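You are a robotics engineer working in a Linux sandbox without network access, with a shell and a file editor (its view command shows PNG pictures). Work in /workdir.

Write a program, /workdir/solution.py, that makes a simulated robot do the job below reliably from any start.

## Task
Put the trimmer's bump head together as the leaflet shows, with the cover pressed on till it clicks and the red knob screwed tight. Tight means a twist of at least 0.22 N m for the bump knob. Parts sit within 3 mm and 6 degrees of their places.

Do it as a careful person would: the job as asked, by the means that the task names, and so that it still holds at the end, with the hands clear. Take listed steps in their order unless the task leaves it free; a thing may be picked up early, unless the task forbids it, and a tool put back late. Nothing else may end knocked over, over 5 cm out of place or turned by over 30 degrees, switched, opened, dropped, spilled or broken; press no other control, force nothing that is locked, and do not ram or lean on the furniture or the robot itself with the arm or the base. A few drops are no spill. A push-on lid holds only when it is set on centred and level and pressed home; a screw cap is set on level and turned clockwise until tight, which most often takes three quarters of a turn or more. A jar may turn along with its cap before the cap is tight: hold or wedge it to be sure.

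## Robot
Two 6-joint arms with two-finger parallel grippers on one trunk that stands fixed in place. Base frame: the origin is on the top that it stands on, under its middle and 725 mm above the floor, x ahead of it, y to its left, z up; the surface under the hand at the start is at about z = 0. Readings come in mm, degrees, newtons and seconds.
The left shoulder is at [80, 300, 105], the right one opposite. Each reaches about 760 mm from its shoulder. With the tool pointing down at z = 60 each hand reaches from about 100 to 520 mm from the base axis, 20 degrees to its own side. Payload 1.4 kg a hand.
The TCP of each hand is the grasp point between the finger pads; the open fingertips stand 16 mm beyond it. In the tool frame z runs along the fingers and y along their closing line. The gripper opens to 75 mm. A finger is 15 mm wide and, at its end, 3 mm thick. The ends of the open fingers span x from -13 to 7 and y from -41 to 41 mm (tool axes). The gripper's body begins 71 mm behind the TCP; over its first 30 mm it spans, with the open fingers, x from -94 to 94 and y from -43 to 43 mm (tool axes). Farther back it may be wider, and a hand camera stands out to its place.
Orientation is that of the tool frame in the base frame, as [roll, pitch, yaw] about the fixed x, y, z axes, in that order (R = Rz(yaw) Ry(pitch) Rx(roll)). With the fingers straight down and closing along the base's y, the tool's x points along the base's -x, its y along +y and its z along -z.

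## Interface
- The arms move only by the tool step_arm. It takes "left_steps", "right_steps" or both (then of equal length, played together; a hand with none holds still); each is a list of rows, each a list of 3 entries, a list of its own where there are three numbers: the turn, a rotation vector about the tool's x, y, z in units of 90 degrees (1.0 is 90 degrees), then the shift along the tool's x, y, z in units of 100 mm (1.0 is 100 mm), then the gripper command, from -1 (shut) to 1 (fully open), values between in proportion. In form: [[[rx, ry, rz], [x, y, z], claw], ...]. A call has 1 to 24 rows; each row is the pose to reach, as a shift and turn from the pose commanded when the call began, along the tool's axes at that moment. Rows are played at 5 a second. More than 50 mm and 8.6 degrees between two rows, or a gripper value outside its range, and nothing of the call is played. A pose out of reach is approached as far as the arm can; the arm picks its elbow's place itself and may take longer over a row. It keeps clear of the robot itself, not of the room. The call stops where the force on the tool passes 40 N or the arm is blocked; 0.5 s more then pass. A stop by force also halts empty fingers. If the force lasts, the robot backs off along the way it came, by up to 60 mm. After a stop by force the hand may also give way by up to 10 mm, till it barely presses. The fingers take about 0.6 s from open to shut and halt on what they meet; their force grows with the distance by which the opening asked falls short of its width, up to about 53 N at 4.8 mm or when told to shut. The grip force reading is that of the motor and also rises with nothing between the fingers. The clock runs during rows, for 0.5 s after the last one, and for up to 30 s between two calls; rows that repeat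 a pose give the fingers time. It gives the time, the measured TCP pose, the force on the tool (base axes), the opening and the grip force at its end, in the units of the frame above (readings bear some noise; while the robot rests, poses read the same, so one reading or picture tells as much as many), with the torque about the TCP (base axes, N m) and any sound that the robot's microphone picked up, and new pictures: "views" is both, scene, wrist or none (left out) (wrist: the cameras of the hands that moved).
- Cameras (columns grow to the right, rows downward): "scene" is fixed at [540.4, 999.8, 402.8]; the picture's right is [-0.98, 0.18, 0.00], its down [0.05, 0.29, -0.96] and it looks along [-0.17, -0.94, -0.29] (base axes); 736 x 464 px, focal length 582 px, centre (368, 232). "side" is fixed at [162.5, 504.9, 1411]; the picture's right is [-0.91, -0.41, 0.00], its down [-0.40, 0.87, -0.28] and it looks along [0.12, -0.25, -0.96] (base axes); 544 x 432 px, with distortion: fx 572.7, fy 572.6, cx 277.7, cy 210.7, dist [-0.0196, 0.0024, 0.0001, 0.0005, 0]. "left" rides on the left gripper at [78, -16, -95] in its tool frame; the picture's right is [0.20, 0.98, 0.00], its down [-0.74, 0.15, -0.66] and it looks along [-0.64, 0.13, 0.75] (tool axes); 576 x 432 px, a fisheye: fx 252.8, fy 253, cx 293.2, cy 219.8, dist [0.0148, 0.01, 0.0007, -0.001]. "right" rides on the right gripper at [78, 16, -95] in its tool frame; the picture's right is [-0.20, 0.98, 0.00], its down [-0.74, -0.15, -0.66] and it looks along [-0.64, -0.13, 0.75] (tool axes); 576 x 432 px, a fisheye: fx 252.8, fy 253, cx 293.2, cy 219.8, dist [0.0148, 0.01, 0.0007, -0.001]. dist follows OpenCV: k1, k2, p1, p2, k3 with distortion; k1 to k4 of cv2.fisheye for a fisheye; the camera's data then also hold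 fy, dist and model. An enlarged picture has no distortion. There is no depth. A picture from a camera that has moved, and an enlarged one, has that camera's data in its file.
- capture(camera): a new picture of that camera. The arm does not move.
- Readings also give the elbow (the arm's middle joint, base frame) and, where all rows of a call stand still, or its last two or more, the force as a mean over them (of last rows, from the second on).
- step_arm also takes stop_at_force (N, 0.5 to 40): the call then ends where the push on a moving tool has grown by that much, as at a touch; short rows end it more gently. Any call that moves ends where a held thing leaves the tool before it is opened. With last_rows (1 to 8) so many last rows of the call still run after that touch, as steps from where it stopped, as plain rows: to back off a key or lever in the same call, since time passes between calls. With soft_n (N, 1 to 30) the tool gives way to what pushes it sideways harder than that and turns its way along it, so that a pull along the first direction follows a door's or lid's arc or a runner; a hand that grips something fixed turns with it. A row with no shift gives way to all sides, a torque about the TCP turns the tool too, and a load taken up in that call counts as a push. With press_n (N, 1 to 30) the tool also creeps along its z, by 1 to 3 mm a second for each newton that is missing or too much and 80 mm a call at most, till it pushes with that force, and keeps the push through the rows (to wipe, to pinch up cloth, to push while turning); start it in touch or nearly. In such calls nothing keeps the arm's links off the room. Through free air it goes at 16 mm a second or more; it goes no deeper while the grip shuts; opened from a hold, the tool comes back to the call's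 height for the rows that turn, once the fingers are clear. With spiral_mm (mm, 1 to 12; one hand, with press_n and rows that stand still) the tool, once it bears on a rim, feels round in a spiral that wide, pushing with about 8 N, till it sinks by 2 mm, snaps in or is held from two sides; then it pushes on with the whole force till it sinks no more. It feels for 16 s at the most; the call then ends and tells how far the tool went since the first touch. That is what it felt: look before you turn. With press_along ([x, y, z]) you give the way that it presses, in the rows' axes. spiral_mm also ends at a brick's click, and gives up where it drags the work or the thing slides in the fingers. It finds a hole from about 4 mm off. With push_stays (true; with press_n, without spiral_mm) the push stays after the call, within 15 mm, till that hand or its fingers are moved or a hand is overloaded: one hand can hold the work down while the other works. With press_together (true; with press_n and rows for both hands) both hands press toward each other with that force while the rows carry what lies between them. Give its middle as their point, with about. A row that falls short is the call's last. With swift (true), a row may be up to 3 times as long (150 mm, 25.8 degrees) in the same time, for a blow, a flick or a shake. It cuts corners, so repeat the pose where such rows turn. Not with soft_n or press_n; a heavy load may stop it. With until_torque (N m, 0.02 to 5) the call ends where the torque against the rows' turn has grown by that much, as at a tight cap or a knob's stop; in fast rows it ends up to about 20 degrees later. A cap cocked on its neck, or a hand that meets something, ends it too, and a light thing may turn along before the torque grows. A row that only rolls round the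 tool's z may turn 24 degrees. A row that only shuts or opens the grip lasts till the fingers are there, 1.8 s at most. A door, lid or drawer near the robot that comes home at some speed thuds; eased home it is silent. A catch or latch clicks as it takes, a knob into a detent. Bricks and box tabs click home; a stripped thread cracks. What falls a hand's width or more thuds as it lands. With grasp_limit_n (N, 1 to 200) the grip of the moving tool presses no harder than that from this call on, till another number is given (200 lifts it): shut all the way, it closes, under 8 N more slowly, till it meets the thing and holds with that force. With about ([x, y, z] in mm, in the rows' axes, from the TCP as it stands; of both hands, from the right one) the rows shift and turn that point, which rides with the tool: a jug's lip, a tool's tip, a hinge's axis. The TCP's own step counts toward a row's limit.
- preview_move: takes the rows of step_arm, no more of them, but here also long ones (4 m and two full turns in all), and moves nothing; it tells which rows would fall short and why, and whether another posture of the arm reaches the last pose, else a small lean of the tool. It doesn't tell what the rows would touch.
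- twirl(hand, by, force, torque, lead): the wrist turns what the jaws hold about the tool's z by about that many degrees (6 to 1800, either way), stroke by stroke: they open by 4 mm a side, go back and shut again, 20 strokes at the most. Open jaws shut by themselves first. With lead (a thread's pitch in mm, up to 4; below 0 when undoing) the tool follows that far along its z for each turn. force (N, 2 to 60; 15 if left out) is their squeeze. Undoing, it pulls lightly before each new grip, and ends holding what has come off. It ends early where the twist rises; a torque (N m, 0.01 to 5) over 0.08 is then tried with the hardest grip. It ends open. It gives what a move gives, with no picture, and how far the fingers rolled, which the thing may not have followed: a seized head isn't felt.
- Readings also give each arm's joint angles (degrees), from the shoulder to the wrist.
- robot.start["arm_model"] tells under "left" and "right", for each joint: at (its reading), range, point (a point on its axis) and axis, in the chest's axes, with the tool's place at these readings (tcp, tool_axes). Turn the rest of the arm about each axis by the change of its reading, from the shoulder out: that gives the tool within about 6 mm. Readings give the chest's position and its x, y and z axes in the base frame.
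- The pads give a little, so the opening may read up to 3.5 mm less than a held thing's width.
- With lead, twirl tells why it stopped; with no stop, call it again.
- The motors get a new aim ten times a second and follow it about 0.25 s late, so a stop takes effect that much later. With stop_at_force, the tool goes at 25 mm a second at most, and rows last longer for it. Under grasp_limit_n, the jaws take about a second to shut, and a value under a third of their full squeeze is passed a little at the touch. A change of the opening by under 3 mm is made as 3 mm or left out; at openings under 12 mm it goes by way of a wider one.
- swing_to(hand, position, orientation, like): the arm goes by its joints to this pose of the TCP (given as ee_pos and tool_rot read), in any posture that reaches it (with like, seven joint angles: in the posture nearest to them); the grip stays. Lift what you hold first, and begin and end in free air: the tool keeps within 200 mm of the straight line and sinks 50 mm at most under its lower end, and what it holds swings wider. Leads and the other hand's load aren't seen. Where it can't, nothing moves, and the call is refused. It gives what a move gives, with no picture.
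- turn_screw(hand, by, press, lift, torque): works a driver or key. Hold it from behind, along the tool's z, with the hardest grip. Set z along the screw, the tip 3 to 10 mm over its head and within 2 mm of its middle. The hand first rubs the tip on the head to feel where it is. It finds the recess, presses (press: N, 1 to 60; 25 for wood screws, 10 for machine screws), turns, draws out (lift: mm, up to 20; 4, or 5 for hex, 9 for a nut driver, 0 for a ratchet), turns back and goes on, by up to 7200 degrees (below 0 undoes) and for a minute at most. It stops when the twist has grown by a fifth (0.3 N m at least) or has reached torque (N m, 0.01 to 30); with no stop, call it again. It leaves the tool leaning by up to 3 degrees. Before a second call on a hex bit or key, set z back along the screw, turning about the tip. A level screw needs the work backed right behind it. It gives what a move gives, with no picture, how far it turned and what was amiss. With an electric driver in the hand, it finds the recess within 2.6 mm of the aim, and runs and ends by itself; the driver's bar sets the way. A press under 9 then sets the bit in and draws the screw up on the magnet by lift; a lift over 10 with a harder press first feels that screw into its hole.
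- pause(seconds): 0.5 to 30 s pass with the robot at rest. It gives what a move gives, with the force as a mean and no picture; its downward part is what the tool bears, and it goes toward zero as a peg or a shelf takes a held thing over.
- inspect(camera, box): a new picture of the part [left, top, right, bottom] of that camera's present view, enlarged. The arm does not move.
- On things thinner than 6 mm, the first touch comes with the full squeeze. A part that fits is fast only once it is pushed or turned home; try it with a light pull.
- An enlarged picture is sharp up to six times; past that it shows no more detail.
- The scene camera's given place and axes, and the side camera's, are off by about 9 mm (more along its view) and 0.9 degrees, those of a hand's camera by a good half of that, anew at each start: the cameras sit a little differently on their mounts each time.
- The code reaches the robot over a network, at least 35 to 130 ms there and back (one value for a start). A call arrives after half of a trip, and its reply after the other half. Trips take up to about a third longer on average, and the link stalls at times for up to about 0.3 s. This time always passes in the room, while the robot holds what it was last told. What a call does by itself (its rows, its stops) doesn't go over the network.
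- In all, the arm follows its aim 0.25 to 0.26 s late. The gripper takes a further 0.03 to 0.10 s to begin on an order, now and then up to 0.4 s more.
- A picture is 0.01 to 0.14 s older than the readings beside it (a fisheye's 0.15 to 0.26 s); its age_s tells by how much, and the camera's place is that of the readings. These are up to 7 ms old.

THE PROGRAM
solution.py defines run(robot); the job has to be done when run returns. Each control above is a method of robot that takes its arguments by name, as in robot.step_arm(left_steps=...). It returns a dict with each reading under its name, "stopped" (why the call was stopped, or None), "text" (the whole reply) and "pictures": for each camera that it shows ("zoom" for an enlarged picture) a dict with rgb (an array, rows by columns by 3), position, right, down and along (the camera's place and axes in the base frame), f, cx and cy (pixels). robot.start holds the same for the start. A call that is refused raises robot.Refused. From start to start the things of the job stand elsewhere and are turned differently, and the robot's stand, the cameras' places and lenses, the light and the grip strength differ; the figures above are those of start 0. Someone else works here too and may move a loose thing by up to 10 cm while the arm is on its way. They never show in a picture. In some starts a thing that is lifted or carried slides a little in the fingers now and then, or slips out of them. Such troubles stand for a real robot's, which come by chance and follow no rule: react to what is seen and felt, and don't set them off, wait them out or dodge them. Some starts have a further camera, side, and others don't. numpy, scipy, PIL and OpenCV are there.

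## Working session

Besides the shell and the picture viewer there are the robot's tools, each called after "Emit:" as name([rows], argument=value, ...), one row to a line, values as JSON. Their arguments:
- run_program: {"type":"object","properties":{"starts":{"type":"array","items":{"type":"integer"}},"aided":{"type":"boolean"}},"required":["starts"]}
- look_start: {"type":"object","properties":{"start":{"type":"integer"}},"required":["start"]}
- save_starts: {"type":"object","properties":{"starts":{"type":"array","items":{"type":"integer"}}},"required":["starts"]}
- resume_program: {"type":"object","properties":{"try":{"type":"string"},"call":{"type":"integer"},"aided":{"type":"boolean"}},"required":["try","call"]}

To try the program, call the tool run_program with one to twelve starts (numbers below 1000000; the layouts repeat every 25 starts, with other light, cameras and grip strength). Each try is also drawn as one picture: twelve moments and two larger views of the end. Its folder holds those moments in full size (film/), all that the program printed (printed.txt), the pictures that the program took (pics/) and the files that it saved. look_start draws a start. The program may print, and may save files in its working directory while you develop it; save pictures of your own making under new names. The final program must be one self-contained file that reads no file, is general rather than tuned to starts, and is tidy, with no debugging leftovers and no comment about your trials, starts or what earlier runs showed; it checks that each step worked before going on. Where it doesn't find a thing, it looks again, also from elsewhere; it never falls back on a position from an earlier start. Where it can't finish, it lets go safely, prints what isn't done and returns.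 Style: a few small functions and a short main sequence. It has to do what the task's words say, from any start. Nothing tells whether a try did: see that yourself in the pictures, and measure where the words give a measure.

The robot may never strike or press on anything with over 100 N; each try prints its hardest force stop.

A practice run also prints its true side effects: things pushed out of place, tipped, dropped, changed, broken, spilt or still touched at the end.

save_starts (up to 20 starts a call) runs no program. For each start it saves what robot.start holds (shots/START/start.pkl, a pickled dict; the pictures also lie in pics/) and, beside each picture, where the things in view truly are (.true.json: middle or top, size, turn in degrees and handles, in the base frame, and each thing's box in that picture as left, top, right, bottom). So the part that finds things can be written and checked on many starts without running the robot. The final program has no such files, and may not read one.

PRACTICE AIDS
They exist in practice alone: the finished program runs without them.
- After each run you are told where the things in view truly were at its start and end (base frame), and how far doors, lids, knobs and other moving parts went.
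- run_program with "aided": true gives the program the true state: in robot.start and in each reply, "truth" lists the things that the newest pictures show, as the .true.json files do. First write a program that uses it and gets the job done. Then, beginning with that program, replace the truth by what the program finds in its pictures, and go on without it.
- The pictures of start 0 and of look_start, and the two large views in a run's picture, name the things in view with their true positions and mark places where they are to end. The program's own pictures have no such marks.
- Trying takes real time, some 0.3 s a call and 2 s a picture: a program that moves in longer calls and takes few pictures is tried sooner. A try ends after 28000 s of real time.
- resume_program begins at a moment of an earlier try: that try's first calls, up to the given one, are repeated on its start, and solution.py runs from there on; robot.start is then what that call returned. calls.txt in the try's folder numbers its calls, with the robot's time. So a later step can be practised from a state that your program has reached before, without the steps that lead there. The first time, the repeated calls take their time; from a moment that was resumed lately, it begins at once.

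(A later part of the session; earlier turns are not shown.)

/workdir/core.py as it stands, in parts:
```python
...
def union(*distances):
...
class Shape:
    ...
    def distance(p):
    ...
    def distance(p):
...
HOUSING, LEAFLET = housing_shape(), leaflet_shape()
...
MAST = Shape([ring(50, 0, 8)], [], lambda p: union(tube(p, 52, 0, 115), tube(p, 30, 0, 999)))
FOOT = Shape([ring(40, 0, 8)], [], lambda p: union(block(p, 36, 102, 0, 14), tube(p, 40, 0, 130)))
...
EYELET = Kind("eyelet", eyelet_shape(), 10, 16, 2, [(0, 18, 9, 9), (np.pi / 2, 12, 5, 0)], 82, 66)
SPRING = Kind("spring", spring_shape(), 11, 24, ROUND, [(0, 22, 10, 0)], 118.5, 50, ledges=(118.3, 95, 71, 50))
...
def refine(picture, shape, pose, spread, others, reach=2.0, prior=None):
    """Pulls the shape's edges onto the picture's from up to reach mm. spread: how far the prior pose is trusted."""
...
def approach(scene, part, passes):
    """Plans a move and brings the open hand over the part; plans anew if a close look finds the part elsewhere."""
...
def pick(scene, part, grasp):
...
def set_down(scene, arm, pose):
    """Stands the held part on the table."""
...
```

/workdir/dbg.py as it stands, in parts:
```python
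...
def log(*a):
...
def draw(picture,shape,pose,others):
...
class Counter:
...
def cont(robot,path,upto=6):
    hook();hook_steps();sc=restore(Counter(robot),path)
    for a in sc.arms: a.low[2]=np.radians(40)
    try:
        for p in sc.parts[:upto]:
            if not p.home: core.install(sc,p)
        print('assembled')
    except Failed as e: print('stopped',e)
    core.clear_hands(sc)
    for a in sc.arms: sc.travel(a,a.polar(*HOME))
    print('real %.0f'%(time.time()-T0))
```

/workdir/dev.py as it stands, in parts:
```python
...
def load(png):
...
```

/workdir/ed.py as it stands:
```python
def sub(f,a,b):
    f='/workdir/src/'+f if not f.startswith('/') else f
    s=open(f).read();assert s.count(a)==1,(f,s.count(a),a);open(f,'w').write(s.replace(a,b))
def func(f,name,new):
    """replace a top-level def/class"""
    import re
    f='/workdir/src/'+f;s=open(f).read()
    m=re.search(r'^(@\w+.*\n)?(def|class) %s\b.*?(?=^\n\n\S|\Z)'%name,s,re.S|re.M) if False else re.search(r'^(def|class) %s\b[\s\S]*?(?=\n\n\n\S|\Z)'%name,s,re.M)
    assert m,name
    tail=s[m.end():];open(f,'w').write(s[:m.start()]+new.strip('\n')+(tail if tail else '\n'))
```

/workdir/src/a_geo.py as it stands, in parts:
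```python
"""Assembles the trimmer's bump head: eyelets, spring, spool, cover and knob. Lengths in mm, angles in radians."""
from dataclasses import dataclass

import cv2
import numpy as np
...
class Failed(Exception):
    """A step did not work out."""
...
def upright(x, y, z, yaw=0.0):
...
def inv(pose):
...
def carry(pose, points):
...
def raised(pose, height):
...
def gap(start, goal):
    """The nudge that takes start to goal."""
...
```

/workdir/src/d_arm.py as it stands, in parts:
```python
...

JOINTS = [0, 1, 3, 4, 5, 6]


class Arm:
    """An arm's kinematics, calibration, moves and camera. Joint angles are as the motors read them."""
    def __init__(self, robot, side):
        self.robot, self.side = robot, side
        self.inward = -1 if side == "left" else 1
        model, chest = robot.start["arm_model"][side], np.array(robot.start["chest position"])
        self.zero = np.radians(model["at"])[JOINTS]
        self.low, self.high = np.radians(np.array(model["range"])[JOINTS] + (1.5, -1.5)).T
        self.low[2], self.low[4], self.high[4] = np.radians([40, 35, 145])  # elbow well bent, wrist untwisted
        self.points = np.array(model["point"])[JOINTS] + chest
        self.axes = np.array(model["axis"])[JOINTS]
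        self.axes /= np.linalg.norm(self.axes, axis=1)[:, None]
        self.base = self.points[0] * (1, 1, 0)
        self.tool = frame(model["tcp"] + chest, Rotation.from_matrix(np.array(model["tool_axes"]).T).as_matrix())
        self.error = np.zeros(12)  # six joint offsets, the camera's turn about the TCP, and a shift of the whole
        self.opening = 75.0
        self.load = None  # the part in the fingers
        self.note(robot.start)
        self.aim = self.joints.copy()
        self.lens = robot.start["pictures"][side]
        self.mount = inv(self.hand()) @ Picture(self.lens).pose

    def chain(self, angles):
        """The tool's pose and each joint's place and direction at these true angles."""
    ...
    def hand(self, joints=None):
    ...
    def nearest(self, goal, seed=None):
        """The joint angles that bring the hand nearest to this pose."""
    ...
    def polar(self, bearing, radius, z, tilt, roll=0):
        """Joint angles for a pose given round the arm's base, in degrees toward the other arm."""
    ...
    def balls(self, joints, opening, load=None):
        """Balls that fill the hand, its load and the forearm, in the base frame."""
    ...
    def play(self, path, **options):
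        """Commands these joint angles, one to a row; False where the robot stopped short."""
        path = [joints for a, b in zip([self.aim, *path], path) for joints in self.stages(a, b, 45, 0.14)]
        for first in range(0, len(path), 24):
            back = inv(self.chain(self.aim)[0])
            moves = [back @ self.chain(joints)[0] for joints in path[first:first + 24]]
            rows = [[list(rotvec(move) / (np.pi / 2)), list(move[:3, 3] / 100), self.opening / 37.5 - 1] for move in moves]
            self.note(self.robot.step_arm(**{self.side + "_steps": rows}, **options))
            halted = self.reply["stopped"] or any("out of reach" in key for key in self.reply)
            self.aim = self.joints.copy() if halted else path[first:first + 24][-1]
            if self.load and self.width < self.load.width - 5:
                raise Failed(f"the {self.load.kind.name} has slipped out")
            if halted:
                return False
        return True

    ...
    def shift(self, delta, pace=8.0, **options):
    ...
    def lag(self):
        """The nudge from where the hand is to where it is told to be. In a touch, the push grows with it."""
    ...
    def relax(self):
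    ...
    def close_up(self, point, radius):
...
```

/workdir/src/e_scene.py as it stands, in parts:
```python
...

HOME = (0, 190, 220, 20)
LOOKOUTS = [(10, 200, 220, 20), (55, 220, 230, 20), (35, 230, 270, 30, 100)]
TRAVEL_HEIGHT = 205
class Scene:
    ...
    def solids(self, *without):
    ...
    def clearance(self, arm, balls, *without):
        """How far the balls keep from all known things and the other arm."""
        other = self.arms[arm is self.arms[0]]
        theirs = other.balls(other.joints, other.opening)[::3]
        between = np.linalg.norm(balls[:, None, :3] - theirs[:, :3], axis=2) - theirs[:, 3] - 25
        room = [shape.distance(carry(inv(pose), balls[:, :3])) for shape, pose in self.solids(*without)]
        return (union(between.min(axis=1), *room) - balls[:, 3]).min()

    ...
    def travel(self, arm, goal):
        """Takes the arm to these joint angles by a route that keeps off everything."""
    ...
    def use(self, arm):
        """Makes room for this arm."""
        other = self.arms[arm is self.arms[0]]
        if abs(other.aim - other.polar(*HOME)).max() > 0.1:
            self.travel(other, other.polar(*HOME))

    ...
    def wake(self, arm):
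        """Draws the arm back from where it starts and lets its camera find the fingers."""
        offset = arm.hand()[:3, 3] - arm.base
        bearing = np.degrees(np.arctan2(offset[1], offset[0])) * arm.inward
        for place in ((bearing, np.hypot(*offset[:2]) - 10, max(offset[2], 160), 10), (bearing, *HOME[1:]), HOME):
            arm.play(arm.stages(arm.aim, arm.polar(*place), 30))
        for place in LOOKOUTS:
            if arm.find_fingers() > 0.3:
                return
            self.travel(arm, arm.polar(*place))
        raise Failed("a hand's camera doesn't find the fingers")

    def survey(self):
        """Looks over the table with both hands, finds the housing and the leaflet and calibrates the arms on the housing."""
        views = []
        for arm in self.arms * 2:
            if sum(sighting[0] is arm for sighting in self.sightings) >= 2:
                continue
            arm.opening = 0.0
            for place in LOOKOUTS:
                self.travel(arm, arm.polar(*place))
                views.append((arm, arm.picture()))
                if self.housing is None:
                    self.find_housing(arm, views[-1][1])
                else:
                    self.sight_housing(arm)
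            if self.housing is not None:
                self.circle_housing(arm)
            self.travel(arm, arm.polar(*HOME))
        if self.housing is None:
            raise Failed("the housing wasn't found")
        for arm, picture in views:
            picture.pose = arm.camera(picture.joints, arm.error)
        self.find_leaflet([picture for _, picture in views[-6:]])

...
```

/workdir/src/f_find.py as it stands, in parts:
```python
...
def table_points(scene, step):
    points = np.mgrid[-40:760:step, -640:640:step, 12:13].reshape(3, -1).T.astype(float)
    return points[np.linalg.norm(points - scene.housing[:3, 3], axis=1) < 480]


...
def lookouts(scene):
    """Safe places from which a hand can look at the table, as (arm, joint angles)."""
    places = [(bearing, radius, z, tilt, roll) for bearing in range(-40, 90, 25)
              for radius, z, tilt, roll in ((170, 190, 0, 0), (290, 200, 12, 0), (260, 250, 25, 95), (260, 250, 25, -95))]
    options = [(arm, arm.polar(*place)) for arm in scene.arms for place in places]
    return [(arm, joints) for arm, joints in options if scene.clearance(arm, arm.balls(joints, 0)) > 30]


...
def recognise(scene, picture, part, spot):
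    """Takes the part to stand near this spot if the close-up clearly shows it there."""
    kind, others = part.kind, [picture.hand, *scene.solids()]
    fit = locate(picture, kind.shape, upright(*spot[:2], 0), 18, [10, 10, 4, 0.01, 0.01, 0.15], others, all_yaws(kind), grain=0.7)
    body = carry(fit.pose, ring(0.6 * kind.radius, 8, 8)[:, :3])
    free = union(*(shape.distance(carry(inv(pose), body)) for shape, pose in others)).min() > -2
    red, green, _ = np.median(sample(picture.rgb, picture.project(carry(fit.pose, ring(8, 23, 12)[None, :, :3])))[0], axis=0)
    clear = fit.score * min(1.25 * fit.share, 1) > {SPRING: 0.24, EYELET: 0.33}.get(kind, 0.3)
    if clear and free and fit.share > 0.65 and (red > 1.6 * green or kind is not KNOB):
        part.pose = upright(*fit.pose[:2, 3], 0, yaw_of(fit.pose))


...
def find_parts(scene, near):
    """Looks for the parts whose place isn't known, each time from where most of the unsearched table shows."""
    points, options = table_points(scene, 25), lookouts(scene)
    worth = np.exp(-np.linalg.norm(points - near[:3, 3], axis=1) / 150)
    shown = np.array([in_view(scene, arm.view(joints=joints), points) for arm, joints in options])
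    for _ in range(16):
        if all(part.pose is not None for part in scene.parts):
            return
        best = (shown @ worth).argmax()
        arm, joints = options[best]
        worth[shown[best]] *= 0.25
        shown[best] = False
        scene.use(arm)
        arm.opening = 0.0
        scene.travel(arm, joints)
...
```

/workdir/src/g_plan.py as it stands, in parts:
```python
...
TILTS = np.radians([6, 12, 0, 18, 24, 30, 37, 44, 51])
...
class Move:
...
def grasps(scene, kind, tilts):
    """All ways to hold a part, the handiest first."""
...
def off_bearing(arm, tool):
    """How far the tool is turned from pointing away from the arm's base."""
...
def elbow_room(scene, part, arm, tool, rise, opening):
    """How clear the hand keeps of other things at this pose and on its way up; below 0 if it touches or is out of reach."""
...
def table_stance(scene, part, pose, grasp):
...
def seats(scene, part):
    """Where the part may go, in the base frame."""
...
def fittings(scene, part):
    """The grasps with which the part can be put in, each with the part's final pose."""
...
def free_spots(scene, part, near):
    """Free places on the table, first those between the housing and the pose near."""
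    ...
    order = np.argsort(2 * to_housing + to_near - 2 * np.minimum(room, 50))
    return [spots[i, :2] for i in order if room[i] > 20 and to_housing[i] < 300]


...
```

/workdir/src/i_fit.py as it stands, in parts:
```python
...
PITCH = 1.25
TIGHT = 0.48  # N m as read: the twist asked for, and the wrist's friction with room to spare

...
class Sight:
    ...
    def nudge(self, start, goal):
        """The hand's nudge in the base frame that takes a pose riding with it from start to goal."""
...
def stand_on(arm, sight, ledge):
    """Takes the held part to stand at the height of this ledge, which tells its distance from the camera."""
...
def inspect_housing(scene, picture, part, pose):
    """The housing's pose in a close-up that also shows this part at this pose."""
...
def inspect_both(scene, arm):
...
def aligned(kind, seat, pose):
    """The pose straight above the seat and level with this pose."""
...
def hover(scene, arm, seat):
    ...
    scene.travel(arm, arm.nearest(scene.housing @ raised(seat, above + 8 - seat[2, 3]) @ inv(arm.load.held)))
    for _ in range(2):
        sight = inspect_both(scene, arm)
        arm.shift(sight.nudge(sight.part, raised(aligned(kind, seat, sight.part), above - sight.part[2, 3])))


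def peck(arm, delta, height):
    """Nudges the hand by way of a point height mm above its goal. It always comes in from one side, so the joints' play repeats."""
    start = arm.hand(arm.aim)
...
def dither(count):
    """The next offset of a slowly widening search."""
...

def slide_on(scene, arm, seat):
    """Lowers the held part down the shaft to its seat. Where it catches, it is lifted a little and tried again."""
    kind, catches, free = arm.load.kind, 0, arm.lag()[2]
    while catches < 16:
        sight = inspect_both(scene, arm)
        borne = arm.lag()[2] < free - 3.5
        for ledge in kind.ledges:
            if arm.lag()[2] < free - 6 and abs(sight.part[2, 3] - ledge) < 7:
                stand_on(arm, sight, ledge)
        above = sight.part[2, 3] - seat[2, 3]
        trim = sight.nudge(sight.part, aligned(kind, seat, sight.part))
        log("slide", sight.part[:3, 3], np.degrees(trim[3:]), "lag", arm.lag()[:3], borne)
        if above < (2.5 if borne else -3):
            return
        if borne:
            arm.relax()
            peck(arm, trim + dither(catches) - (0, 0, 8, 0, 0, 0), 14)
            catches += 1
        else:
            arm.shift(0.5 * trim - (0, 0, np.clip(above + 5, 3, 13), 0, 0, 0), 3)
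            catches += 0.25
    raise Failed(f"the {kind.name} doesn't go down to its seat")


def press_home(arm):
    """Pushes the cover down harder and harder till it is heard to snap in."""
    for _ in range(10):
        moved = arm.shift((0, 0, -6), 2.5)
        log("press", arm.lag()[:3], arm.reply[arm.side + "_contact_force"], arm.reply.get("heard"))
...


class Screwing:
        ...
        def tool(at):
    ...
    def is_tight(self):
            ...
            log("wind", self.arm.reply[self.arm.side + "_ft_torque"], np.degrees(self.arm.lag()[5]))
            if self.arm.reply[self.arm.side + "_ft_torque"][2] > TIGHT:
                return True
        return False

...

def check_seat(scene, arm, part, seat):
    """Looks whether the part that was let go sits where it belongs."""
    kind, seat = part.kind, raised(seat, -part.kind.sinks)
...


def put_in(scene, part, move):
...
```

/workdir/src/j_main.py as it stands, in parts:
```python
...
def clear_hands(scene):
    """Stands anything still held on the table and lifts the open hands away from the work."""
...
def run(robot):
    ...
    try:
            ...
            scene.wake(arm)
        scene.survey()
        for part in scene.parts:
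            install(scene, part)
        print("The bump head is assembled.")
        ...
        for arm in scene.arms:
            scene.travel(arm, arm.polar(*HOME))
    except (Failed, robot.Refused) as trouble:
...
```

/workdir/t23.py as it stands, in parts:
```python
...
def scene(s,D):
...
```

```bash
cd /workdir && python3 - <<'E'
import pickle,re,numpy as np,collections
D=pickle.load(open('runs/042_start16/D.pkl','rb'))
print(collections.Counter(re.sub(r'[\d.]+(, \d+)*','#',d[8])[:110] for d in D).most_common(8))
for k,nm in ((0,'mast'),(1,'foot')):
    for lo,hi in ((-5,0),(0,5),(5,10),(10,15),(15,20),(20,30),(30,40),(40,60),(60,200)):
        S=[d for d in D if lo<=d[9][k]<hi and d[9][1-k]>max(hi,40)]
        print(nm,lo,hi,len(S),sum('every' not in d[8] for d in S))
for d in D:
    if 'every' not in d[8] and min(d[9])>18: print(d[0],np.round(d[1:6]),np.round(d[9]),d[7],d[8][27:110])
E
```

```text
[('every row is in reach', 637), ("left hand would fall short: row # (row #: the arm would meet the robot's body; short by # mm and # degrees; no", 72), ("right hand would fall short: row # (row #: the arm would meet the robot's body; short by # mm and # degrees; n", 71), ("left hand would fall short: row # (row #: the arm would meet the robot's body; short by # mm and # degrees; an", 41), ("right hand would fall short: row # (row #: the arm would meet the robot's body; short by # mm and # degrees; a", 36), ('right hand would fall short: row # (row #: joint # at its end (# is at the shoulder); short by # mm and # degr', 28), ('left hand would fall short: row # (row #: joint # at its end (# is at the shoulder); short by # mm and # degre', 15)]
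mast -5 0 24 11
mast 0 5 28 15
mast 5 10 18 9
mast 10 15 25 11
mast 15 20 20 10
mast 20 30 49 13
mast 30 40 36 13
mast 40 60 63 24
mast 60 200 0 0
foot -5 0 12 9
foot 0 5 14 8
foot 5 10 60 39
foot 10 15 31 23
foot 15 20 27 13
foot 20 30 71 23
foot 30 40 82 12
foot 40 60 119 3
foot 60 200 86 0
left [  78.  162.   40.    0. -106.] [46. 30.] 11  row 8, 9, 10, 11 (row 8: joint 4 at its end (1 is at the shoulder); short by 19.0 
left [137. 320.  40.   0. 104.] [ 37. 114.] 11  row 6, 7, 8, 9, 10, 11 (row 6: the arm would meet the robot's body; short by 27.0 
left [134. 229. 170.   6. -57.] [ 47. 113.] 9  row 7, 8, 9 (row 7: the arm would meet the robot's body; short by 53.0 mm and 19.0
left [125. 229. 170.  12. -67.] [ 23. 130.] 9  row 7, 8, 9 (row 7: the arm would meet the robot's body; short by 26.0 mm and 10.0
left [137. 324. 100.  12.  56.] [ 66. 141.] 11  row 7, 8, 9, 10, 11 (row 7: the arm would meet the robot's body; short by 51.0 mm 
left [129. 257.  40.  36.  87.] [54. 81.] 10  row 6, 7, 8, 9, 10 (row 6: the arm would meet the robot's body; short by 25.0 mm a
left [110. 141. 100.  24. -91.] [55. 49.] 10  row 8 (row 8: joint 4 at its end (1 is at the shoulder); short by 27.0 mm and 233.
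left [133. 239.  18.  12.  73.] [28. 68.] 9  row 6, 7, 8, 9 (row 6: the arm would meet the robot's body; short by 82.0 mm and 9
left [ 57. 145.  18.  24.  81.] [44. 21.] 6  row 6 (row 6: the arm would meet the robot's body; short by 21.0 mm and 2.0 degree
left [107. 105. 100.   6.  -6.] [57. 33.] 7  row 7 (row 7: the arm would meet the robot's body; short by 18.0 mm and 3.0 degree
left [122. 206.  40.  24.  -3.] [20. 21.] 8  row 8 (row 8: the arm would meet the robot's body; short by 16.0 mm and 0.0 degree
left [ 90. 173.  18.  36. -52.] [43. 28.] 9  row 9 (row 9: the arm would meet the robot's body; short by 10.0 mm and 0.0 degree
left [ 43. 131.  40.  24.  55.] [98. 25.] 5  row 5 (row 5: the arm would meet the robot's body; short by 25.0 mm and 1.0 degree
left [133. 265. 100.  36.  97.] [ 78. 114.] 9  row 6 (row 6: the arm would meet the robot's body; short by 40.0 mm and 4.0 degree
left [139. 311. 100.   6.  69.] [ 57. 132.] 10  row 6, 7, 8, 9, 10 (row 6: the arm would meet the robot's body; short by 34.0 mm a
left [129. 258. 100.   6.  90.] [21. 93.] 8  row 6, 7, 8 (row 6: the arm would meet the robot's body; short by 69.0 mm and 5.0 
left [113. 196. 100.   6. -80.] [23. 70.] 10  row 8 (row 8: joint 4 at its end (1 is at the shoulder); short by 33.0 mm and 217.
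left [129. 314.  40.  36. -23.] [19. 42.] 11  row 6, 7, 8, 9, 10, 11 (row 6: the arm would meet the robot's body; short by 3.0 m
left [118. 174.  40.  12. -86.] [33. 30.] 11  row 8 (row 8: joint 4 at its end (1 is at the shoulder); short by 31.0 mm and 218.
left [ 11. 114. 100.  24. -78.] [200.  20.] 6  row 6 (row 6: the arm would meet the robot's body; short by 8.0 mm and 2.0 degrees
left [ 59. 129.  18.  12.  62.] [93. 19.] 6  row 6 (row 6: the arm would meet the robot's body; short by 27.0 mm and 2.0 degree
left [128. 295. 100.  36. -13.] [26. 95.] 10  row 7, 8, 9, 10 (row 7: the arm would meet the robot's body; short by 72.0 mm and 
left [131. 249.  40.   6.  19.] [36. 86.] 10  row 6, 7, 8, 9, 10 (row 6: the arm would meet the robot's body; short by 52.0 mm a
left [135. 232. 100.   6.  75.] [50. 97.] 8  row 6, 7, 8 (row 6: the arm would meet the robot's body; short by 75.0 mm and 9.0 
left [ 60. 207.  18.  24. -10.] [92. 23.] 6  row 6 (row 6: the arm would meet the robot's body; short by 17.0 mm and 0.0 degree
left [138. 251. 100.   6.  10.] [75. 90.] 9  row 6, 7, 8, 9 (row 6: the arm would meet the robot's body; short by 84.0 mm and 1
left [ -15.  119.   18.   12. -109.] [183.  20.] 7  row 7 (row 7: the arm would meet the robot's body; short by 56.0 mm and 8.0 degree
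left [136. 273. 100.   0.  97.] [ 43. 108.] 9  row 6, 7, 8, 9 (row 6: the arm would meet the robot's body; short by 42.0 mm and 3
left [134. 252.  40.   6.   8.] [56. 89.] 10  row 6, 7, 8, 9, 10 (row 6: the arm would meet the robot's body; short by 70.0 mm a
left [135. 229. 100.   0. -39.] [63. 94.] 9  row 6, 7, 8, 9 (row 6: the arm would meet the robot's body; short by 44.0 mm and 1
left [ 27. 137.  40.  12. -74.] [159.  43.] 7  row 7 (row 7: the arm would meet the robot's body; short by 11.0 mm and 1.0 degree
left [139. 125.  18.  12. -70.] [84. 30.] 11  row 8, 11 (row 8: joint 4 at its end (1 is at the shoulder); short by 32.0 mm and 
left [138. 228.  18.  12.  47.] [48. 82.] 9  row 5, 6, 7, 8, 9 (row 5: the arm would meet the robot's body; short by 29.0 mm an
left [139. 281. 230.  24. -51.] [ 33. 144.] 9  row 7, 8, 9 (row 7: the arm would meet the robot's body; short by 60.0 mm and 18.0
left [-10. 119.  40.  12. -80.] [195.  27.] 6  row 6 (row 6: the arm would meet the robot's body; short by 40.0 mm and 6.0 degree
left [  -2.  119.   40.    0. -100.] [196.  25.] 7  row 7 (row 7: the arm would meet the robot's body; short by 39.0 mm and 7.0 degree
left [ 59. 117. 100.  24.  72.] [79. 23.] 5  row 5 (row 5: the arm would meet the robot's body; short by 9.0 mm and 2.0 degrees
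left [ 116.  178.  100.    6. -108.] [19. 70.] 11  row 8, 9, 10, 11 (row 8: joint 4 at its end (1 is at the shoulder); short by 27.0 
left [128. 313. 100.  12.   8.] [ 37. 143.] 10  row 7, 8, 9, 10 (row 7: the arm would meet the robot's body; short by 81.0 mm and 
left [ 36. 116.  40.   6. -75.] [131.  23.] 8  row 8 (row 8: the arm would meet the robot's body; short by 48.0 mm and 7.0 degree
left [ 14. 100. 100.   6. -53.] [183.  21.] 5  row 5 (row 5: the arm would meet the robot's body; short by 15.0 mm and 3.0 degree
left [  3. 118.  40.  36. -70.] [170.  20.] 6  row 6 (row 6: the arm would meet the robot's body; short by 46.0 mm and 8.0 degree
left [127. 251. 170.  12.   7.] [49. 98.] 8  row 6, 7, 8 (row 6: the arm would meet the robot's body; short by 50.0 mm and 11.0
left [129. 224.  18.   6. -55.] [25. 67.] 11  row 7, 8, 9, 10, 11 (row 7: the arm would meet the robot's body; short by 34.0 mm 
left [138. 328. 100.   6. -55.] [ 50. 155.] 11  row 6, 7, 8, 9, 10, 11 (row 6: the arm would meet the robot's body; short by 7.0 m
left [132. 285. 170.  12.  80.] [ 43. 140.] 8  row 6, 7, 8 (row 6: the arm would meet the robot's body; short by 60.0 mm and 6.0 
left [134. 248. 170.  36.  59.] [ 89. 131.] 8  row 6, 7, 8 (row 6: the arm would meet the robot's body; short by 32.0 mm and 5.0 
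left [132. 256. 100.   6. -55.] [ 29. 121.] 10  row 7, 8, 9, 10 (row 7: the arm would meet the robot's body; short by 58.0 mm and 
left [128. 306.  40.  36.  25.] [37. 83.] 11  row 7, 8, 9, 10, 11 (row 7: the arm would meet the robot's body; short by 80.0 mm 
left [125. 309. 230.  24. -12.] [ 37. 135.] 9  row 7, 8, 9 (row 7: the arm would meet the robot's body; short by 61.0 mm and 14.0
left [ 27. 130.  18.  36.  85.] [91. 31.] 5  row 5 (row 5: the arm would meet the robot's body; short by 14.0 mm and 2.0 degree
left [ 58. 150.  18.  12. 107.] [42. 18.] 6  row 6 (row 6: the arm would meet the robot's body; short by 11.0 mm and 1.0 degree
left [116. 100. 100.  12.  41.] [72. 23.] 7  row 7 (row 7: the arm would meet the robot's body; short by 6.0 mm and 1.0 degrees
left [128. 116. 100.  24. -77.] [90. 22.] 10  row 8, 10 (row 8: joint 4 at its end (1 is at the shoulder); short by 30.0 mm and 
left [127. 251. 230.  36.  36.] [ 56. 109.] 8  row 6 (row 6: the arm would meet the robot's body; short by 10.0 mm and 2.0 degree
left [128. 250. 100.   6.  84.] [19. 91.] 8  row 6, 7, 8 (row 6: the arm would meet the robot's body; short by 58.0 mm and 5.0 
left [ 39. 118.  40.  24.  77.] [78. 24.] 5  row 5 (row 5: the arm would meet the robot's body; short by 51.0 mm and 7.0 degree
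left [131. 304. 100.  24.  -4.] [ 47. 119.] 10  row 6, 7, 8, 9, 10 (row 6: the arm would meet the robot's body; short by 9.0 mm an
left [-21. 123.  18.   0.  79.] [165.  33.] 7  row 7 (row 7: the arm would meet the robot's body; short by 29.0 mm and 3.0 degree
left [ 132.  155.  100.    6. -110.] [40. 54.] 12  row 8 (row 8: joint 4 at its end (1 is at the shoulder); short by 27.0 mm and 232.
left [140. 128.  18.  12. -80.] [64. 34.] 12  row 8, 12 (row 8: joint 4 at its end (1 is at the shoulder); short by 30.0 mm and 
right [139. 249. 170.   0.  59.] [ 53. 136.] 9 : row 6, 7, 8, 9 (row 6: the arm would meet the robot's body; short by 15.0 mm and 
right [119. 184. 170.   0.  76.] [57. 96.] 9 : row 8 (row 8: joint 4 at its end (1 is at the shoulder); short by 40.0 mm and 243
right [126. 281. 170.  36.  29.] [ 32. 102.] 8 : row 6, 7, 8 (row 6: the arm would meet the robot's body; short by 15.0 mm and 4.0
right [133. 255.  40.  36. -43.] [57. 85.] 10 : row 6, 7, 8, 9, 10 (row 6: the arm would meet the robot's body; short by 51.0 mm 
right [ 24. 130.  40.  12.  61.] [170.  33.] 7 : row 7 (row 7: the arm would meet the robot's body; short by 12.0 mm and 1.0 degre
right [108. 171.  18.  12. 105.] [28. 23.] 12 : row 8 (row 8: joint 4 at its end (1 is at the shoulder); short by 28.0 mm and 219
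right [125. 313. 170.   6.  24.] [ 30. 150.] 9 : row 7, 8, 9 (row 7: the arm would meet the robot's body; short by 85.0 mm and 18.
right [-11. 129.  18.  12. -67.] [179.  33.] 6 : row 6 (row 6: the arm would meet the robot's body; short by 29.0 mm and 2.0 degre
right [135. 267.  40.  24. -50.] [ 52. 100.] 11 : row 6, 7, 8, 9, 10, 11 (row 6: the arm would meet the robot's body; short by 4.0 
right [130. 239. 230.  36.  41.] [ 43. 109.] 8 : row 7, 8 (row 7: the arm would meet the robot's body; short by 61.0 mm and 18.0 d
right [123. 287. 170.  24. -74.] [ 21. 139.] 8 : row 6, 7, 8 (row 6: the arm would meet the robot's body; short by 50.0 mm and 5.0
right [138. 305. 170.   0. -93.] [ 60. 159.] 9 : row 6, 7, 8, 9 (row 6: the arm would meet the robot's body; short by 33.0 mm and 
right [ 133.  294.   40.   24. -104.] [ 52. 110.] 11 : row 6, 7, 8, 9, 10, 11 (row 6: the arm would meet the robot's body; short by 4.0 
right [128. 171.  40.  24.  66.] [55. 44.] 11 : row 8 (row 8: joint 4 at its end (1 is at the shoulder); short by 37.0 mm and 227
right [116. 185.  18.   0.  77.] [34. 32.] 11 : row 8 (row 8: joint 4 at its end (1 is at the shoulder); short by 39.0 mm and 241
right [135. 197. 100.  12.  52.] [55. 75.] 10 : row 8 (row 8: joint 4 at its end (1 is at the shoulder); short by 47.0 mm and 244
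right [139. 267.  40.   0.  96.] [ 26. 107.] 13 : row 8, 9, 10, 11, 12, 13 (row 8: the arm would meet the robot's body; short by 62
right [125. 197.  18.   0.  73.] [23. 58.] 11 : row 8 (row 8: the arm would meet the robot's body; short by 57.0 mm and 311.0 deg
right [ 80. 167.  40.  24. 109.] [49. 36.] 11 : row 8, 9, 10, 11 (row 8: joint 4 at its end (1 is at the shoulder); short by 24.0
right [127. 306. 100.   6.   3.] [ 34. 146.] 10 : row 7, 8, 9, 10 (row 7: the arm would meet the robot's body; short by 84.0 mm and
right [132. 216.  18.  24. -61.] [50. 55.] 9 : row 6, 7, 8, 9 (row 6: the arm would meet the robot's body; short by 84.0 mm and 
right [ 50. 141.  18.  24. -76.] [58. 25.] 6 : row 6 (row 6: the arm would meet the robot's body; short by 10.0 mm and 1.0 degre
right [ 30. 129.  40.  12.  98.] [157.  35.] 8 : row 8 (row 8: the arm would meet the robot's body; short by 16.0 mm and 2.0 degre
right [129. 300. 170.  12.  14.] [ 58. 131.] 9 : row 6, 7, 8, 9 (row 6: the arm would meet the robot's body; short by 8.0 mm and 2
right [110. 172.  18.   6.  82.] [35. 25.] 11 : row 8 (row 8: joint 4 at its end (1 is at the shoulder); short by 34.0 mm and 232
right [102. 153.  18.  36. -53.] [50. 19.] 7 : row 7 (row 7: the arm would meet the robot's body; short by 12.0 mm and 0.0 degre
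right [ -0. 109. 100.  12. -71.] [163.  19.] 5 : row 5 (row 5: the arm would meet the robot's body; short by 9.0 mm and 2.0 degree
right [123. 244. 170.  24. -69.] [ 32. 139.] 7 : row 6, 7 (row 6: the arm would meet the robot's body; short by 86.0 mm and 10.0 d
right [121. 117. 100.   6.  66.] [96. 31.] 10 : row 8 (row 8: joint 4 at its end (1 is at the shoulder); short by 31.0 mm and 270
right [140. 128.  40.  24.  84.] [52. 35.] 12 : row 8 (row 8: joint 4 at its end (1 is at the shoulder); short by 32.0 mm and 243
right [ 89. 147.  40.  36. -55.] [58. 23.] 7 : row 7 (row 7: the arm would meet the robot's body; short by 6.0 mm and 0.0 degree
right [ 98. 134. 100.   6.  89.] [62. 41.] 10 : row 8 (row 8: joint 4 at its end (1 is at the shoulder); short by 27.0 mm and 243
right [ 139.  257.   18.    0. -104.] [34. 68.] 10 : row 6, 7, 8, 9, 10 (row 6: the arm would meet the robot's body; short by 46.0 mm 
right [125. 283.  18.  12.  10.] [19. 62.] 11 : row 7, 8, 9, 10, 11 (row 7: the arm would meet the robot's body; short by 71.0 mm
right [134. 228. 170.   6.  85.] [ 19. 136.] 10 : row 7, 8, 9, 10 (row 7: the arm would meet the robot's body; short by 18.0 mm and
right [130. 160. 100.  24.  80.] [39. 66.] 11 : row 8 (row 8: joint 4 at its end (1 is at the shoulder); short by 33.0 mm and 231
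right [126. 273. 100.  24.   9.] [22. 88.] 9 : row 6, 7, 8, 9 (row 6: the arm would meet the robot's body; short by 59.0 mm and 
right [ 35. 130.  18.  24.  78.] [164.  34.] 8 : row 8 (row 8: the arm would meet the robot's body; short by 39.0 mm and 4.0 degre
right [120. 144.  18.  12.  80.] [62. 18.] 11 : row 8 (row 8: joint 4 at its end (1 is at the shoulder); short by 33.0 mm and 240
right [114. 111. 100.   0.  68.] [94. 28.] 9 : row 9 (row 9: joint 4 at its end (1 is at the shoulder); short by 29.0 mm and 233
right [-21. 111.  40.   6. -72.] [150.  19.] 7 : row 7 (row 7: the arm would meet the robot's body; short by 49.0 mm and 5.0 degre
right [131. 296.  18.   6. -26.] [44. 92.] 11 : row 6, 7, 8, 9, 10, 11 (row 6: the arm would meet the robot's body; short by 9.0 
right [116. 162.  18.   0.  71.] [52. 25.] 11 : row 8 (row 8: joint 4 at its end (1 is at the shoulder); short by 36.0 mm and 252
right [  15.  134.   40.   12. -107.] [163.  36.] 7 : row 7 (row 7: the arm would meet the robot's body; short by 18.0 mm and 3.0 degre
right [136. 209. 100.  12. -53.] [63. 86.] 8 : row 5, 6, 7, 8 (row 5: the arm would meet the robot's body; short by 16.0 mm and 
right [134. 120. 100.  24.  54.] [107.  25.] 10 : row 8 (row 8: joint 4 at its end (1 is at the shoulder); short by 34.0 mm and 253
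right [111. 172.  40.  12.  79.] [35. 31.] 11 : row 8 (row 8: joint 4 at its end (1 is at the shoulder); short by 34.0 mm and 228
right [128. 238. 100.  24.  52.] [25. 97.] 10 : row 7, 8, 9, 10 (row 7: the arm would meet the robot's body; short by 24.0 mm and
right [136. 120.  40.   0. 103.] [60. 24.] 13 : row 8 (row 8: joint 4 at its end (1 is at the shoulder); short by 30.0 mm and 275
right [129. 160. 100.   6.  61.] [75. 58.] 10 : row 8 (row 8: joint 4 at its end (1 is at the shoulder); short by 40.0 mm and 253
right [137. 206. 100.   6.  55.] [54. 88.] 10 : row 7, 8 (row 7: the arm would meet the robot's body; short by 54.0 mm and 20.0 d
right [ 44. 117.  40.   6. 101.] [114.  23.] 9 : row 9 (row 9: the arm would meet the robot's body; short by 36.0 mm and 6.0 degre
right [128. 279. 170.  36. -57.] [ 58. 140.] 9 : row 7, 8, 9 (row 7: the arm would meet the robot's body; short by 74.0 mm and 9.0
right [ 46. 134.  18.  12. -84.] [74. 29.] 5 : row 5 (row 5: the arm would meet the robot's body; short by 4.0 mm and 0.0 degree
right [125. 196.  40.   0.  67.] [32. 63.] 11 : row 8 (row 8: the arm would meet the robot's body; short by 57.0 mm and 319.0 deg
```

```bash
cd /workdir && python3 - <<'E'
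from ed import *
# arm
sub('d_arm.py','''        for first in range(0, len(path), 24):
            back = inv(self.chain(self.aim)[0])
            moves = [back @ self.chain(joints)[0] for joints in path[first:first + 24]]
''','''        for leg in (path[first:first + ROWS] for first in range(0, len(path), ROWS)):
            back = inv(self.chain(self.aim)[0])
            moves = [back @ self.chain(joints)[0] for joints in leg]
''')
sub('d_arm.py',"path[first:first + 24][-1]","leg[-1]")
sub('d_arm.py',"JOINTS = [0, 1, 3, 4, 5, 6]\n","JOINTS = [0, 1, 3, 4, 5, 6]\nROWS = 22  # to a call, so that it turns the hand by less than half a turn\nHOME = (0, 190, 220, 20)\n")
sub('d_arm.py',"""        self.aim = self.joints.copy()
        self.lens""","""        self.aim, self.home = self.joints.copy(), self.polar(*HOME)
        self.lens""")
# scene
sub('e_scene.py',"HOME = (0, 190, 220, 20)\n","")
sub('e_scene.py','''        """How far the balls keep from all known things and the other arm."""
        other = self.arms[arm is self.arms[0]]
        theirs = other.balls(other.joints, other.opening)[::3]
''','''        """How far the balls keep from all known things and from the other arm, which waits at its home."""
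        other = self.arms[arm is self.arms[0]]
        theirs = other.balls(other.home, 75)[::3]
''')
sub('e_scene.py',"""        room = [shape.distance(carry(inv(pose), balls[:, :3])) for shape, pose in self.solids(*without)]
""","""        room = [shape.distance(carry(inv(pose), balls[:, :3])) - 15 * (shape in (MAST, FOOT)) for shape, pose in self.solids(*without)]
""")
sub('e_scene.py',"""        if abs(other.aim - other.polar(*HOME)).max() > 0.1:
            self.travel(other, other.polar(*HOME))""","""        if abs(other.aim - other.home).max() > 0.1:
            self.travel(other, other.home)""")
sub('e_scene.py',"""                return
            self.travel(arm, arm.polar(*place))""","""                return self.travel(arm, arm.home)
            self.travel(arm, arm.polar(*place))""")
sub('e_scene.py',"            self.travel(arm, arm.polar(*HOME))\n        if self.housing","            self.travel(arm, arm.home)\n        if self.housing")
# finding
sub('f_find.py',"for bearing in range(-40, 90, 25)","for bearing in range(-65, 140, 25)")
sub('f_find.py',"np.mgrid[-40:760:step","np.mgrid[-100:760:step")
sub('f_find.py',"axis=1) < 480]","axis=1) < 520]")
sub('f_find.py','''    free = union(*(shape.distance(carry(inv(pose), body)) for shape, pose in others)).min() > -2
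''','''    free = union(*(shape.distance(carry(inv(pose), body)) for shape, pose in others)).min() > -2
    free &= all(np.linalg.norm(gap(fit.pose, other.pose)[:3]) > 21 for other in scene.parts if other.pose is not None)
''')
sub('f_find.py',"    for _ in range(16):\n","    for _ in range(24):\n")
sub('f_find.py',"worth[shown[best]] *= 0.25","worth[shown[best]] *= 0.12")
# planning
func('g_plan.py','plan','''
def detour(scene, part, grasp, start, endings):
    """A move with this grasp to a spot from which one of the endings can take the part; None if there is none."""
    for spot in free_spots(scene, part, part.pose):
        for ending in endings:
            for twist in (0, 0.6, -0.6):
                pose = upright(*spot, 0)
                pose = pose @ upright(0, 0, 0, twist - off_bearing(ending.arm, pose @ ending.tool))
                if elbow_room(scene, part, ending.arm, pose @ ending.tool, 40, 75) > 12:
                    goal = table_stance(scene, part, pose, grasp)
                    if goal is not None:
                        return Move(grasp, start, goal, False)
    return None


def moves(scene, part):
    """The ways to put the part in, the best first; then ways to bring it to where that can be done."""
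    endings = []
    for grasp, goal in fittings(scene, part):
        endings.append(grasp)
        start = table_stance(scene, part, part.pose, grasp)
        if start is not None:
            yield Move(grasp, start, goal, True)
    for grasp in grasps(scene, part.kind, TILTS):
        start = table_stance(scene, part, part.pose, grasp)
        move = None if start is None else detour(scene, part, grasp, start, endings[:3])
        if move:
            yield move


def plan(scene, part, passes):
    """The best move after passing over so many."""
    options = list(islice(moves(scene, part), passes + 1))
    if not options:
        raise Failed(f"the {part.kind.name} can't be reached")
    return options[passes % len(options)]
''')
sub('a_geo.py',"from dataclasses import dataclass\n","from dataclasses import dataclass\nfrom itertools import islice\n")
sub('g_plan.py',"    return [spots[i, :2] for i in order if room[i] > 20 and to_housing[i] < 300]","    return [spots[i, :2] for i in order if room[i] > 20 and to_housing[i] < 300][:60]")
# fitting
func('i_fit.py','slide_on','''
def slide_on(scene, arm, seat):
    """Lowers the held part down the shaft to its seat. Where it catches, it is lifted a little and tried again."""
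    kind, catches, free = arm.load.kind, 0, min(arm.lag()[2], 1)
    while catches < 16:
        sight, borne = inspect_both(scene, arm), arm.lag()[2] < free - 5
        for ledge in kind.ledges:
            if borne and abs(sight.part[2, 3] - ledge) < 7:
                stand_on(arm, sight, ledge)
        above, trim = sight.part[2, 3] - seat[2, 3], sight.nudge(sight.part, aligned(kind, seat, sight.part))
        log("slide", sight.part[:3, 3], np.degrees(trim[3:]), "lag", arm.lag()[:3], borne)
        if above < (2.5 if borne else -5):
            return
        if borne:
            arm.relax()
            peck(arm, trim + dither(catches) - (0, 0, 9, 0, 0, 0), 15)
            catches += 1
        else:
            arm.shift(0.5 * trim - (0, 0, np.clip(above + 7, 4, 13), 0, 0, 0), 3)
            catches += 0.25
    raise Failed(f"the {kind.name} doesn't go down to its seat")
''')
sub('i_fit.py',"    for _ in range(10):\n        moved","    for _ in range(14):\n        moved")
sub('i_fit.py',"TIGHT = 0.48","TIGHT = 0.55")
sub('i_fit.py','''            if self.arm.reply[self.arm.side + "_ft_torque"][2] > TIGHT:
''','''            if -self.arm.hand()[:3, 2] @ self.arm.reply[self.arm.side + "_ft_torque"] > TIGHT:
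''')
func('i_fit.py','check_seat','''
def look_at_seat(scene, arm, part, seat):
    """Looks for the part on or above its seat and notes its pose; True if it is all the way down."""
    kind, seat = part.kind, raised(seat, -part.kind.sinks)
    picture = arm.close_up(carry(scene.housing, (0, 0, 75)), 85)
    housing = inspect_housing(scene, picture, part, scene.housing @ seat)
    others = [picture.hand, (HOUSING, housing), *scene.solids(part)[2:]]
    if kind is EYELET:
        picture = arm.close_up(carry(housing @ seat, (0, 0, 14)), 36)
    fits = [refine(picture, kind.shape, housing @ raised(seat, z), [0.3, 0.3, 3, 0.02, 0.02, 0.02], others, 1.5)
            for z in np.arange(0, kind.entry - seat[2, 3] + 1, 2)]
    fit = max(fits, key=lambda fit: fit.score * min(fit.share + 0.3, 1))
    miss = gap(seat, inv(housing) @ fit.pose)
    log("seated", kind.name, "%.2f" % fit.score, miss[:3], np.degrees(miss[3:]), " ".join("%.0f" % (100 * f.score) for f in fits))
    log.draw(picture, kind.shape, fit.pose, others)
    part.pose = scene.housing @ raised(seat, miss[2]) if fit.score > 0.22 else None
    return part.pose is not None and abs(miss[2]) < (8 if kind is SPRING else 3) and np.linalg.norm(miss[3:5]) < 0.09
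''')
sub('i_fit.py','''    check_seat(scene, arm, part, seat)
''','''    for _ in range(2):
        if look_at_seat(scene, arm, part, seat):
            part.home = True
            return
        arm.shift((0, 0, 15))
    raise Failed(f"the {kind.name} doesn't sit in its place")
''')
func('j_main.py','install','''
def find_again(scene, part, near):
    """Finds a lost part, on the housing if it was lost there. One that only has to lie in its place may be home."""
    if np.linalg.norm(gap(near, scene.housing)[:2]) < 90:
        for seat in seats(scene, part):
            for grasp, goal in islice((way for way in fittings(scene, part) if np.allclose(way[1][:3, 3], seat[:3, 3])), 1):
                scene.use(grasp.arm)
                scene.travel(grasp.arm, grasp.arm.nearest(raised(goal @ grasp.tool, 155 - (goal @ grasp.tool)[2, 3])))
                part.home = look_at_seat(scene, grasp.arm, part, inv(scene.housing) @ goal) and not part.kind.sinks
                if part.pose is not None:
                    return
    find_parts(scene, near)


def install(scene, part):
    """Puts one part in, by way of a handier spot if need be. After a mishap it finds the part again and starts over."""
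    mishaps, near = 0, scene.housing
    for _ in range(10):
        try:
            if part.pose is None:
                find_again(scene, part, near)
            if part.home or part.pose is None:
                break
            near = part.pose
            move = approach(scene, part, mishaps // 2)
            log("move", part.kind.name, move.grasp.arm.side, move.grasp.width, np.degrees(np.arccos(min(1, -move.grasp.tool[2, 2]))).round(), move.final, move.goal[:3, 3])
            pick(scene, part, move.grasp)
            if move.final:
                put_in(scene, part, move)
            else:
                set_down(scene, move.grasp.arm, move.goal)
        except Failed as mishap:
            print(f"Trying again: {mishap}.")
            mishaps += 1
            near = next((arm.hand() for arm in scene.arms if arm.load), near if part.pose is None else part.pose)
            part.pose = None
            clear_hands(scene)
    if not part.home:
        raise Failed(f"the {part.kind.name} couldn't be put in")
''')
sub('j_main.py',"        scene.survey()\n","        scene.survey()\n        find_parts(scene, scene.housing)\n")
sub('j_main.py',"scene.travel(arm, arm.polar(*HOME))","scene.travel(arm, arm.home)")
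sub('/workdir/dbg.py',"a.low[2]=np.radians(40)","a.home=a.polar(*HOME)")
E
python3 build.py; (python3 t19.py 0 6 10 13 16 18 19 20 > tmp/p1.txt &  python3 t19.py 7 21 22 23 24 > tmp/p2.txt; wait); cat tmp/p1.txt tmp/p2.txt
```

```text
0 1s eyeL t12 w18 o-54/62 | eyeL t6 w18 o-36/74 | sprL t24 w22 o-18/-22 | spoL t6 w29 o22/-6 | covL t6 w50 o-11/-6 | knoL t6 w41 o5/-6 sw189
6 1s eyeL t6 w18 o-37/-57 | eyeL t6 w18 o-84/-47 | sprL t6 w22 o1/37 | spoL t12 w29 o-27/37 | covL t12 w50 o6/-7 | knoR t6 w41 o5/16 ->(340,-60) | knoL t6 w41 o19/-7 sw189
10 1s eyeL t24 w12 o-5/-34 | eyeR t6 w18 o54/-28 | sprR t6 w22 o6/-31 | spoR t12 w29 o-1/-31 | covR t6 w50 o-2/-1 | knoR t6 w41 o6/-1 sw189
13 0s eyeR t6 w18 o-103/85 | eyeR t6 w12 o-56/8 | sprR t6 w22 o3/2 | spoR t12 w29 o33/2 | covR t6 w50 o-6/2 | knoR t6 w41 o-2/2 sw189
16 1s eyeL t6 w18 o-37/9 | eyeR t37 w12 o59/56 ->(160,-60) | eyeR t6 w18 o-34/-81 | sprR t6 w22 o-20/1 | spoR t12 w29 o0/1 | covR t6 w50 o0/1 | knoR t6 w41 o0/1 sw189
18 1s eyeL t24 w18 o54/7 | eyeR t6 w18 o18/-68 | sprR t12 w22 o-7/15 | spoR t12 w29 o1/15 | covR t12 w50 o6/0 | knoR t24 w41 o-4/0 sw171
19 1s eyeL t12 w12 o-11/-26 | eyeL t6 w18 o-18/75 | sprL t6 w22 o21/-20 | spoL t12 w29 o-25/-20 | covR t6 w50 o-4/-2 ->(280,0) | covL t6 w50 o0/-5 | knoL t6 w41 o-13/-5 sw189
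20 1s eyeL t6 w18 o21/60 | eyeL t6 w18 o-25/73 | sprL t6 w22 o68/-23 | spoL t6 w29 o-40/-23 | covR t6 w50 o4/7 ->(400,0) | covL t6 w50 o0/6 | knoL t6 w41 o6/6 sw189
7 2s eyeL t6 w18 o-61/-92 | eyeL t6 w18 o22/-66 | FAIL the spring can't be reached | spoL t6 w29 o-64/11 | covL t6 w50 o-7/-3 | knoL t6 w41 o-2/-3 sw189
21 3s eyeL t6 w18 o-53/69 | eyeL t6 w18 o40/81 | FAIL the spring can't be reached | spoL t12 w29 o37/-14 | covR t6 w50 o-6/-2 ->(280,-30) | covL t6 w50 o0/0 | knoL t6 w41 o18/0 sw189
22 3s eyeL t12 w18 o-103/29 | FAIL the eyelet can't be reached | sprL t6 w22 o0/32 | spoL t51 w29 o-26/65 ->(400,-30) | spoL t12 w29 o34/32 | covL t24 w50 o-28/2 | knoL t6 w41 o-20/2 sw189
23 1s eyeL t6 w18 o-9/-57 | eyeL t12 w18 o50/-48 | sprL t6 w22 o-3/37 | spoL t12 w29 o6/37 | covR t24 w50 o-4/7 | knoL t18 w41 o-25/7 sw180
24 1s eyeL t0 w18 o-101/58 | eyeL t6 w18 o-69/70 | sprL t24 w22 o15/-25 | spoL t12 w29 o-19/-25 | covL t6 w50 o6/4 | knoL t6 w41 o27/4 sw189
```

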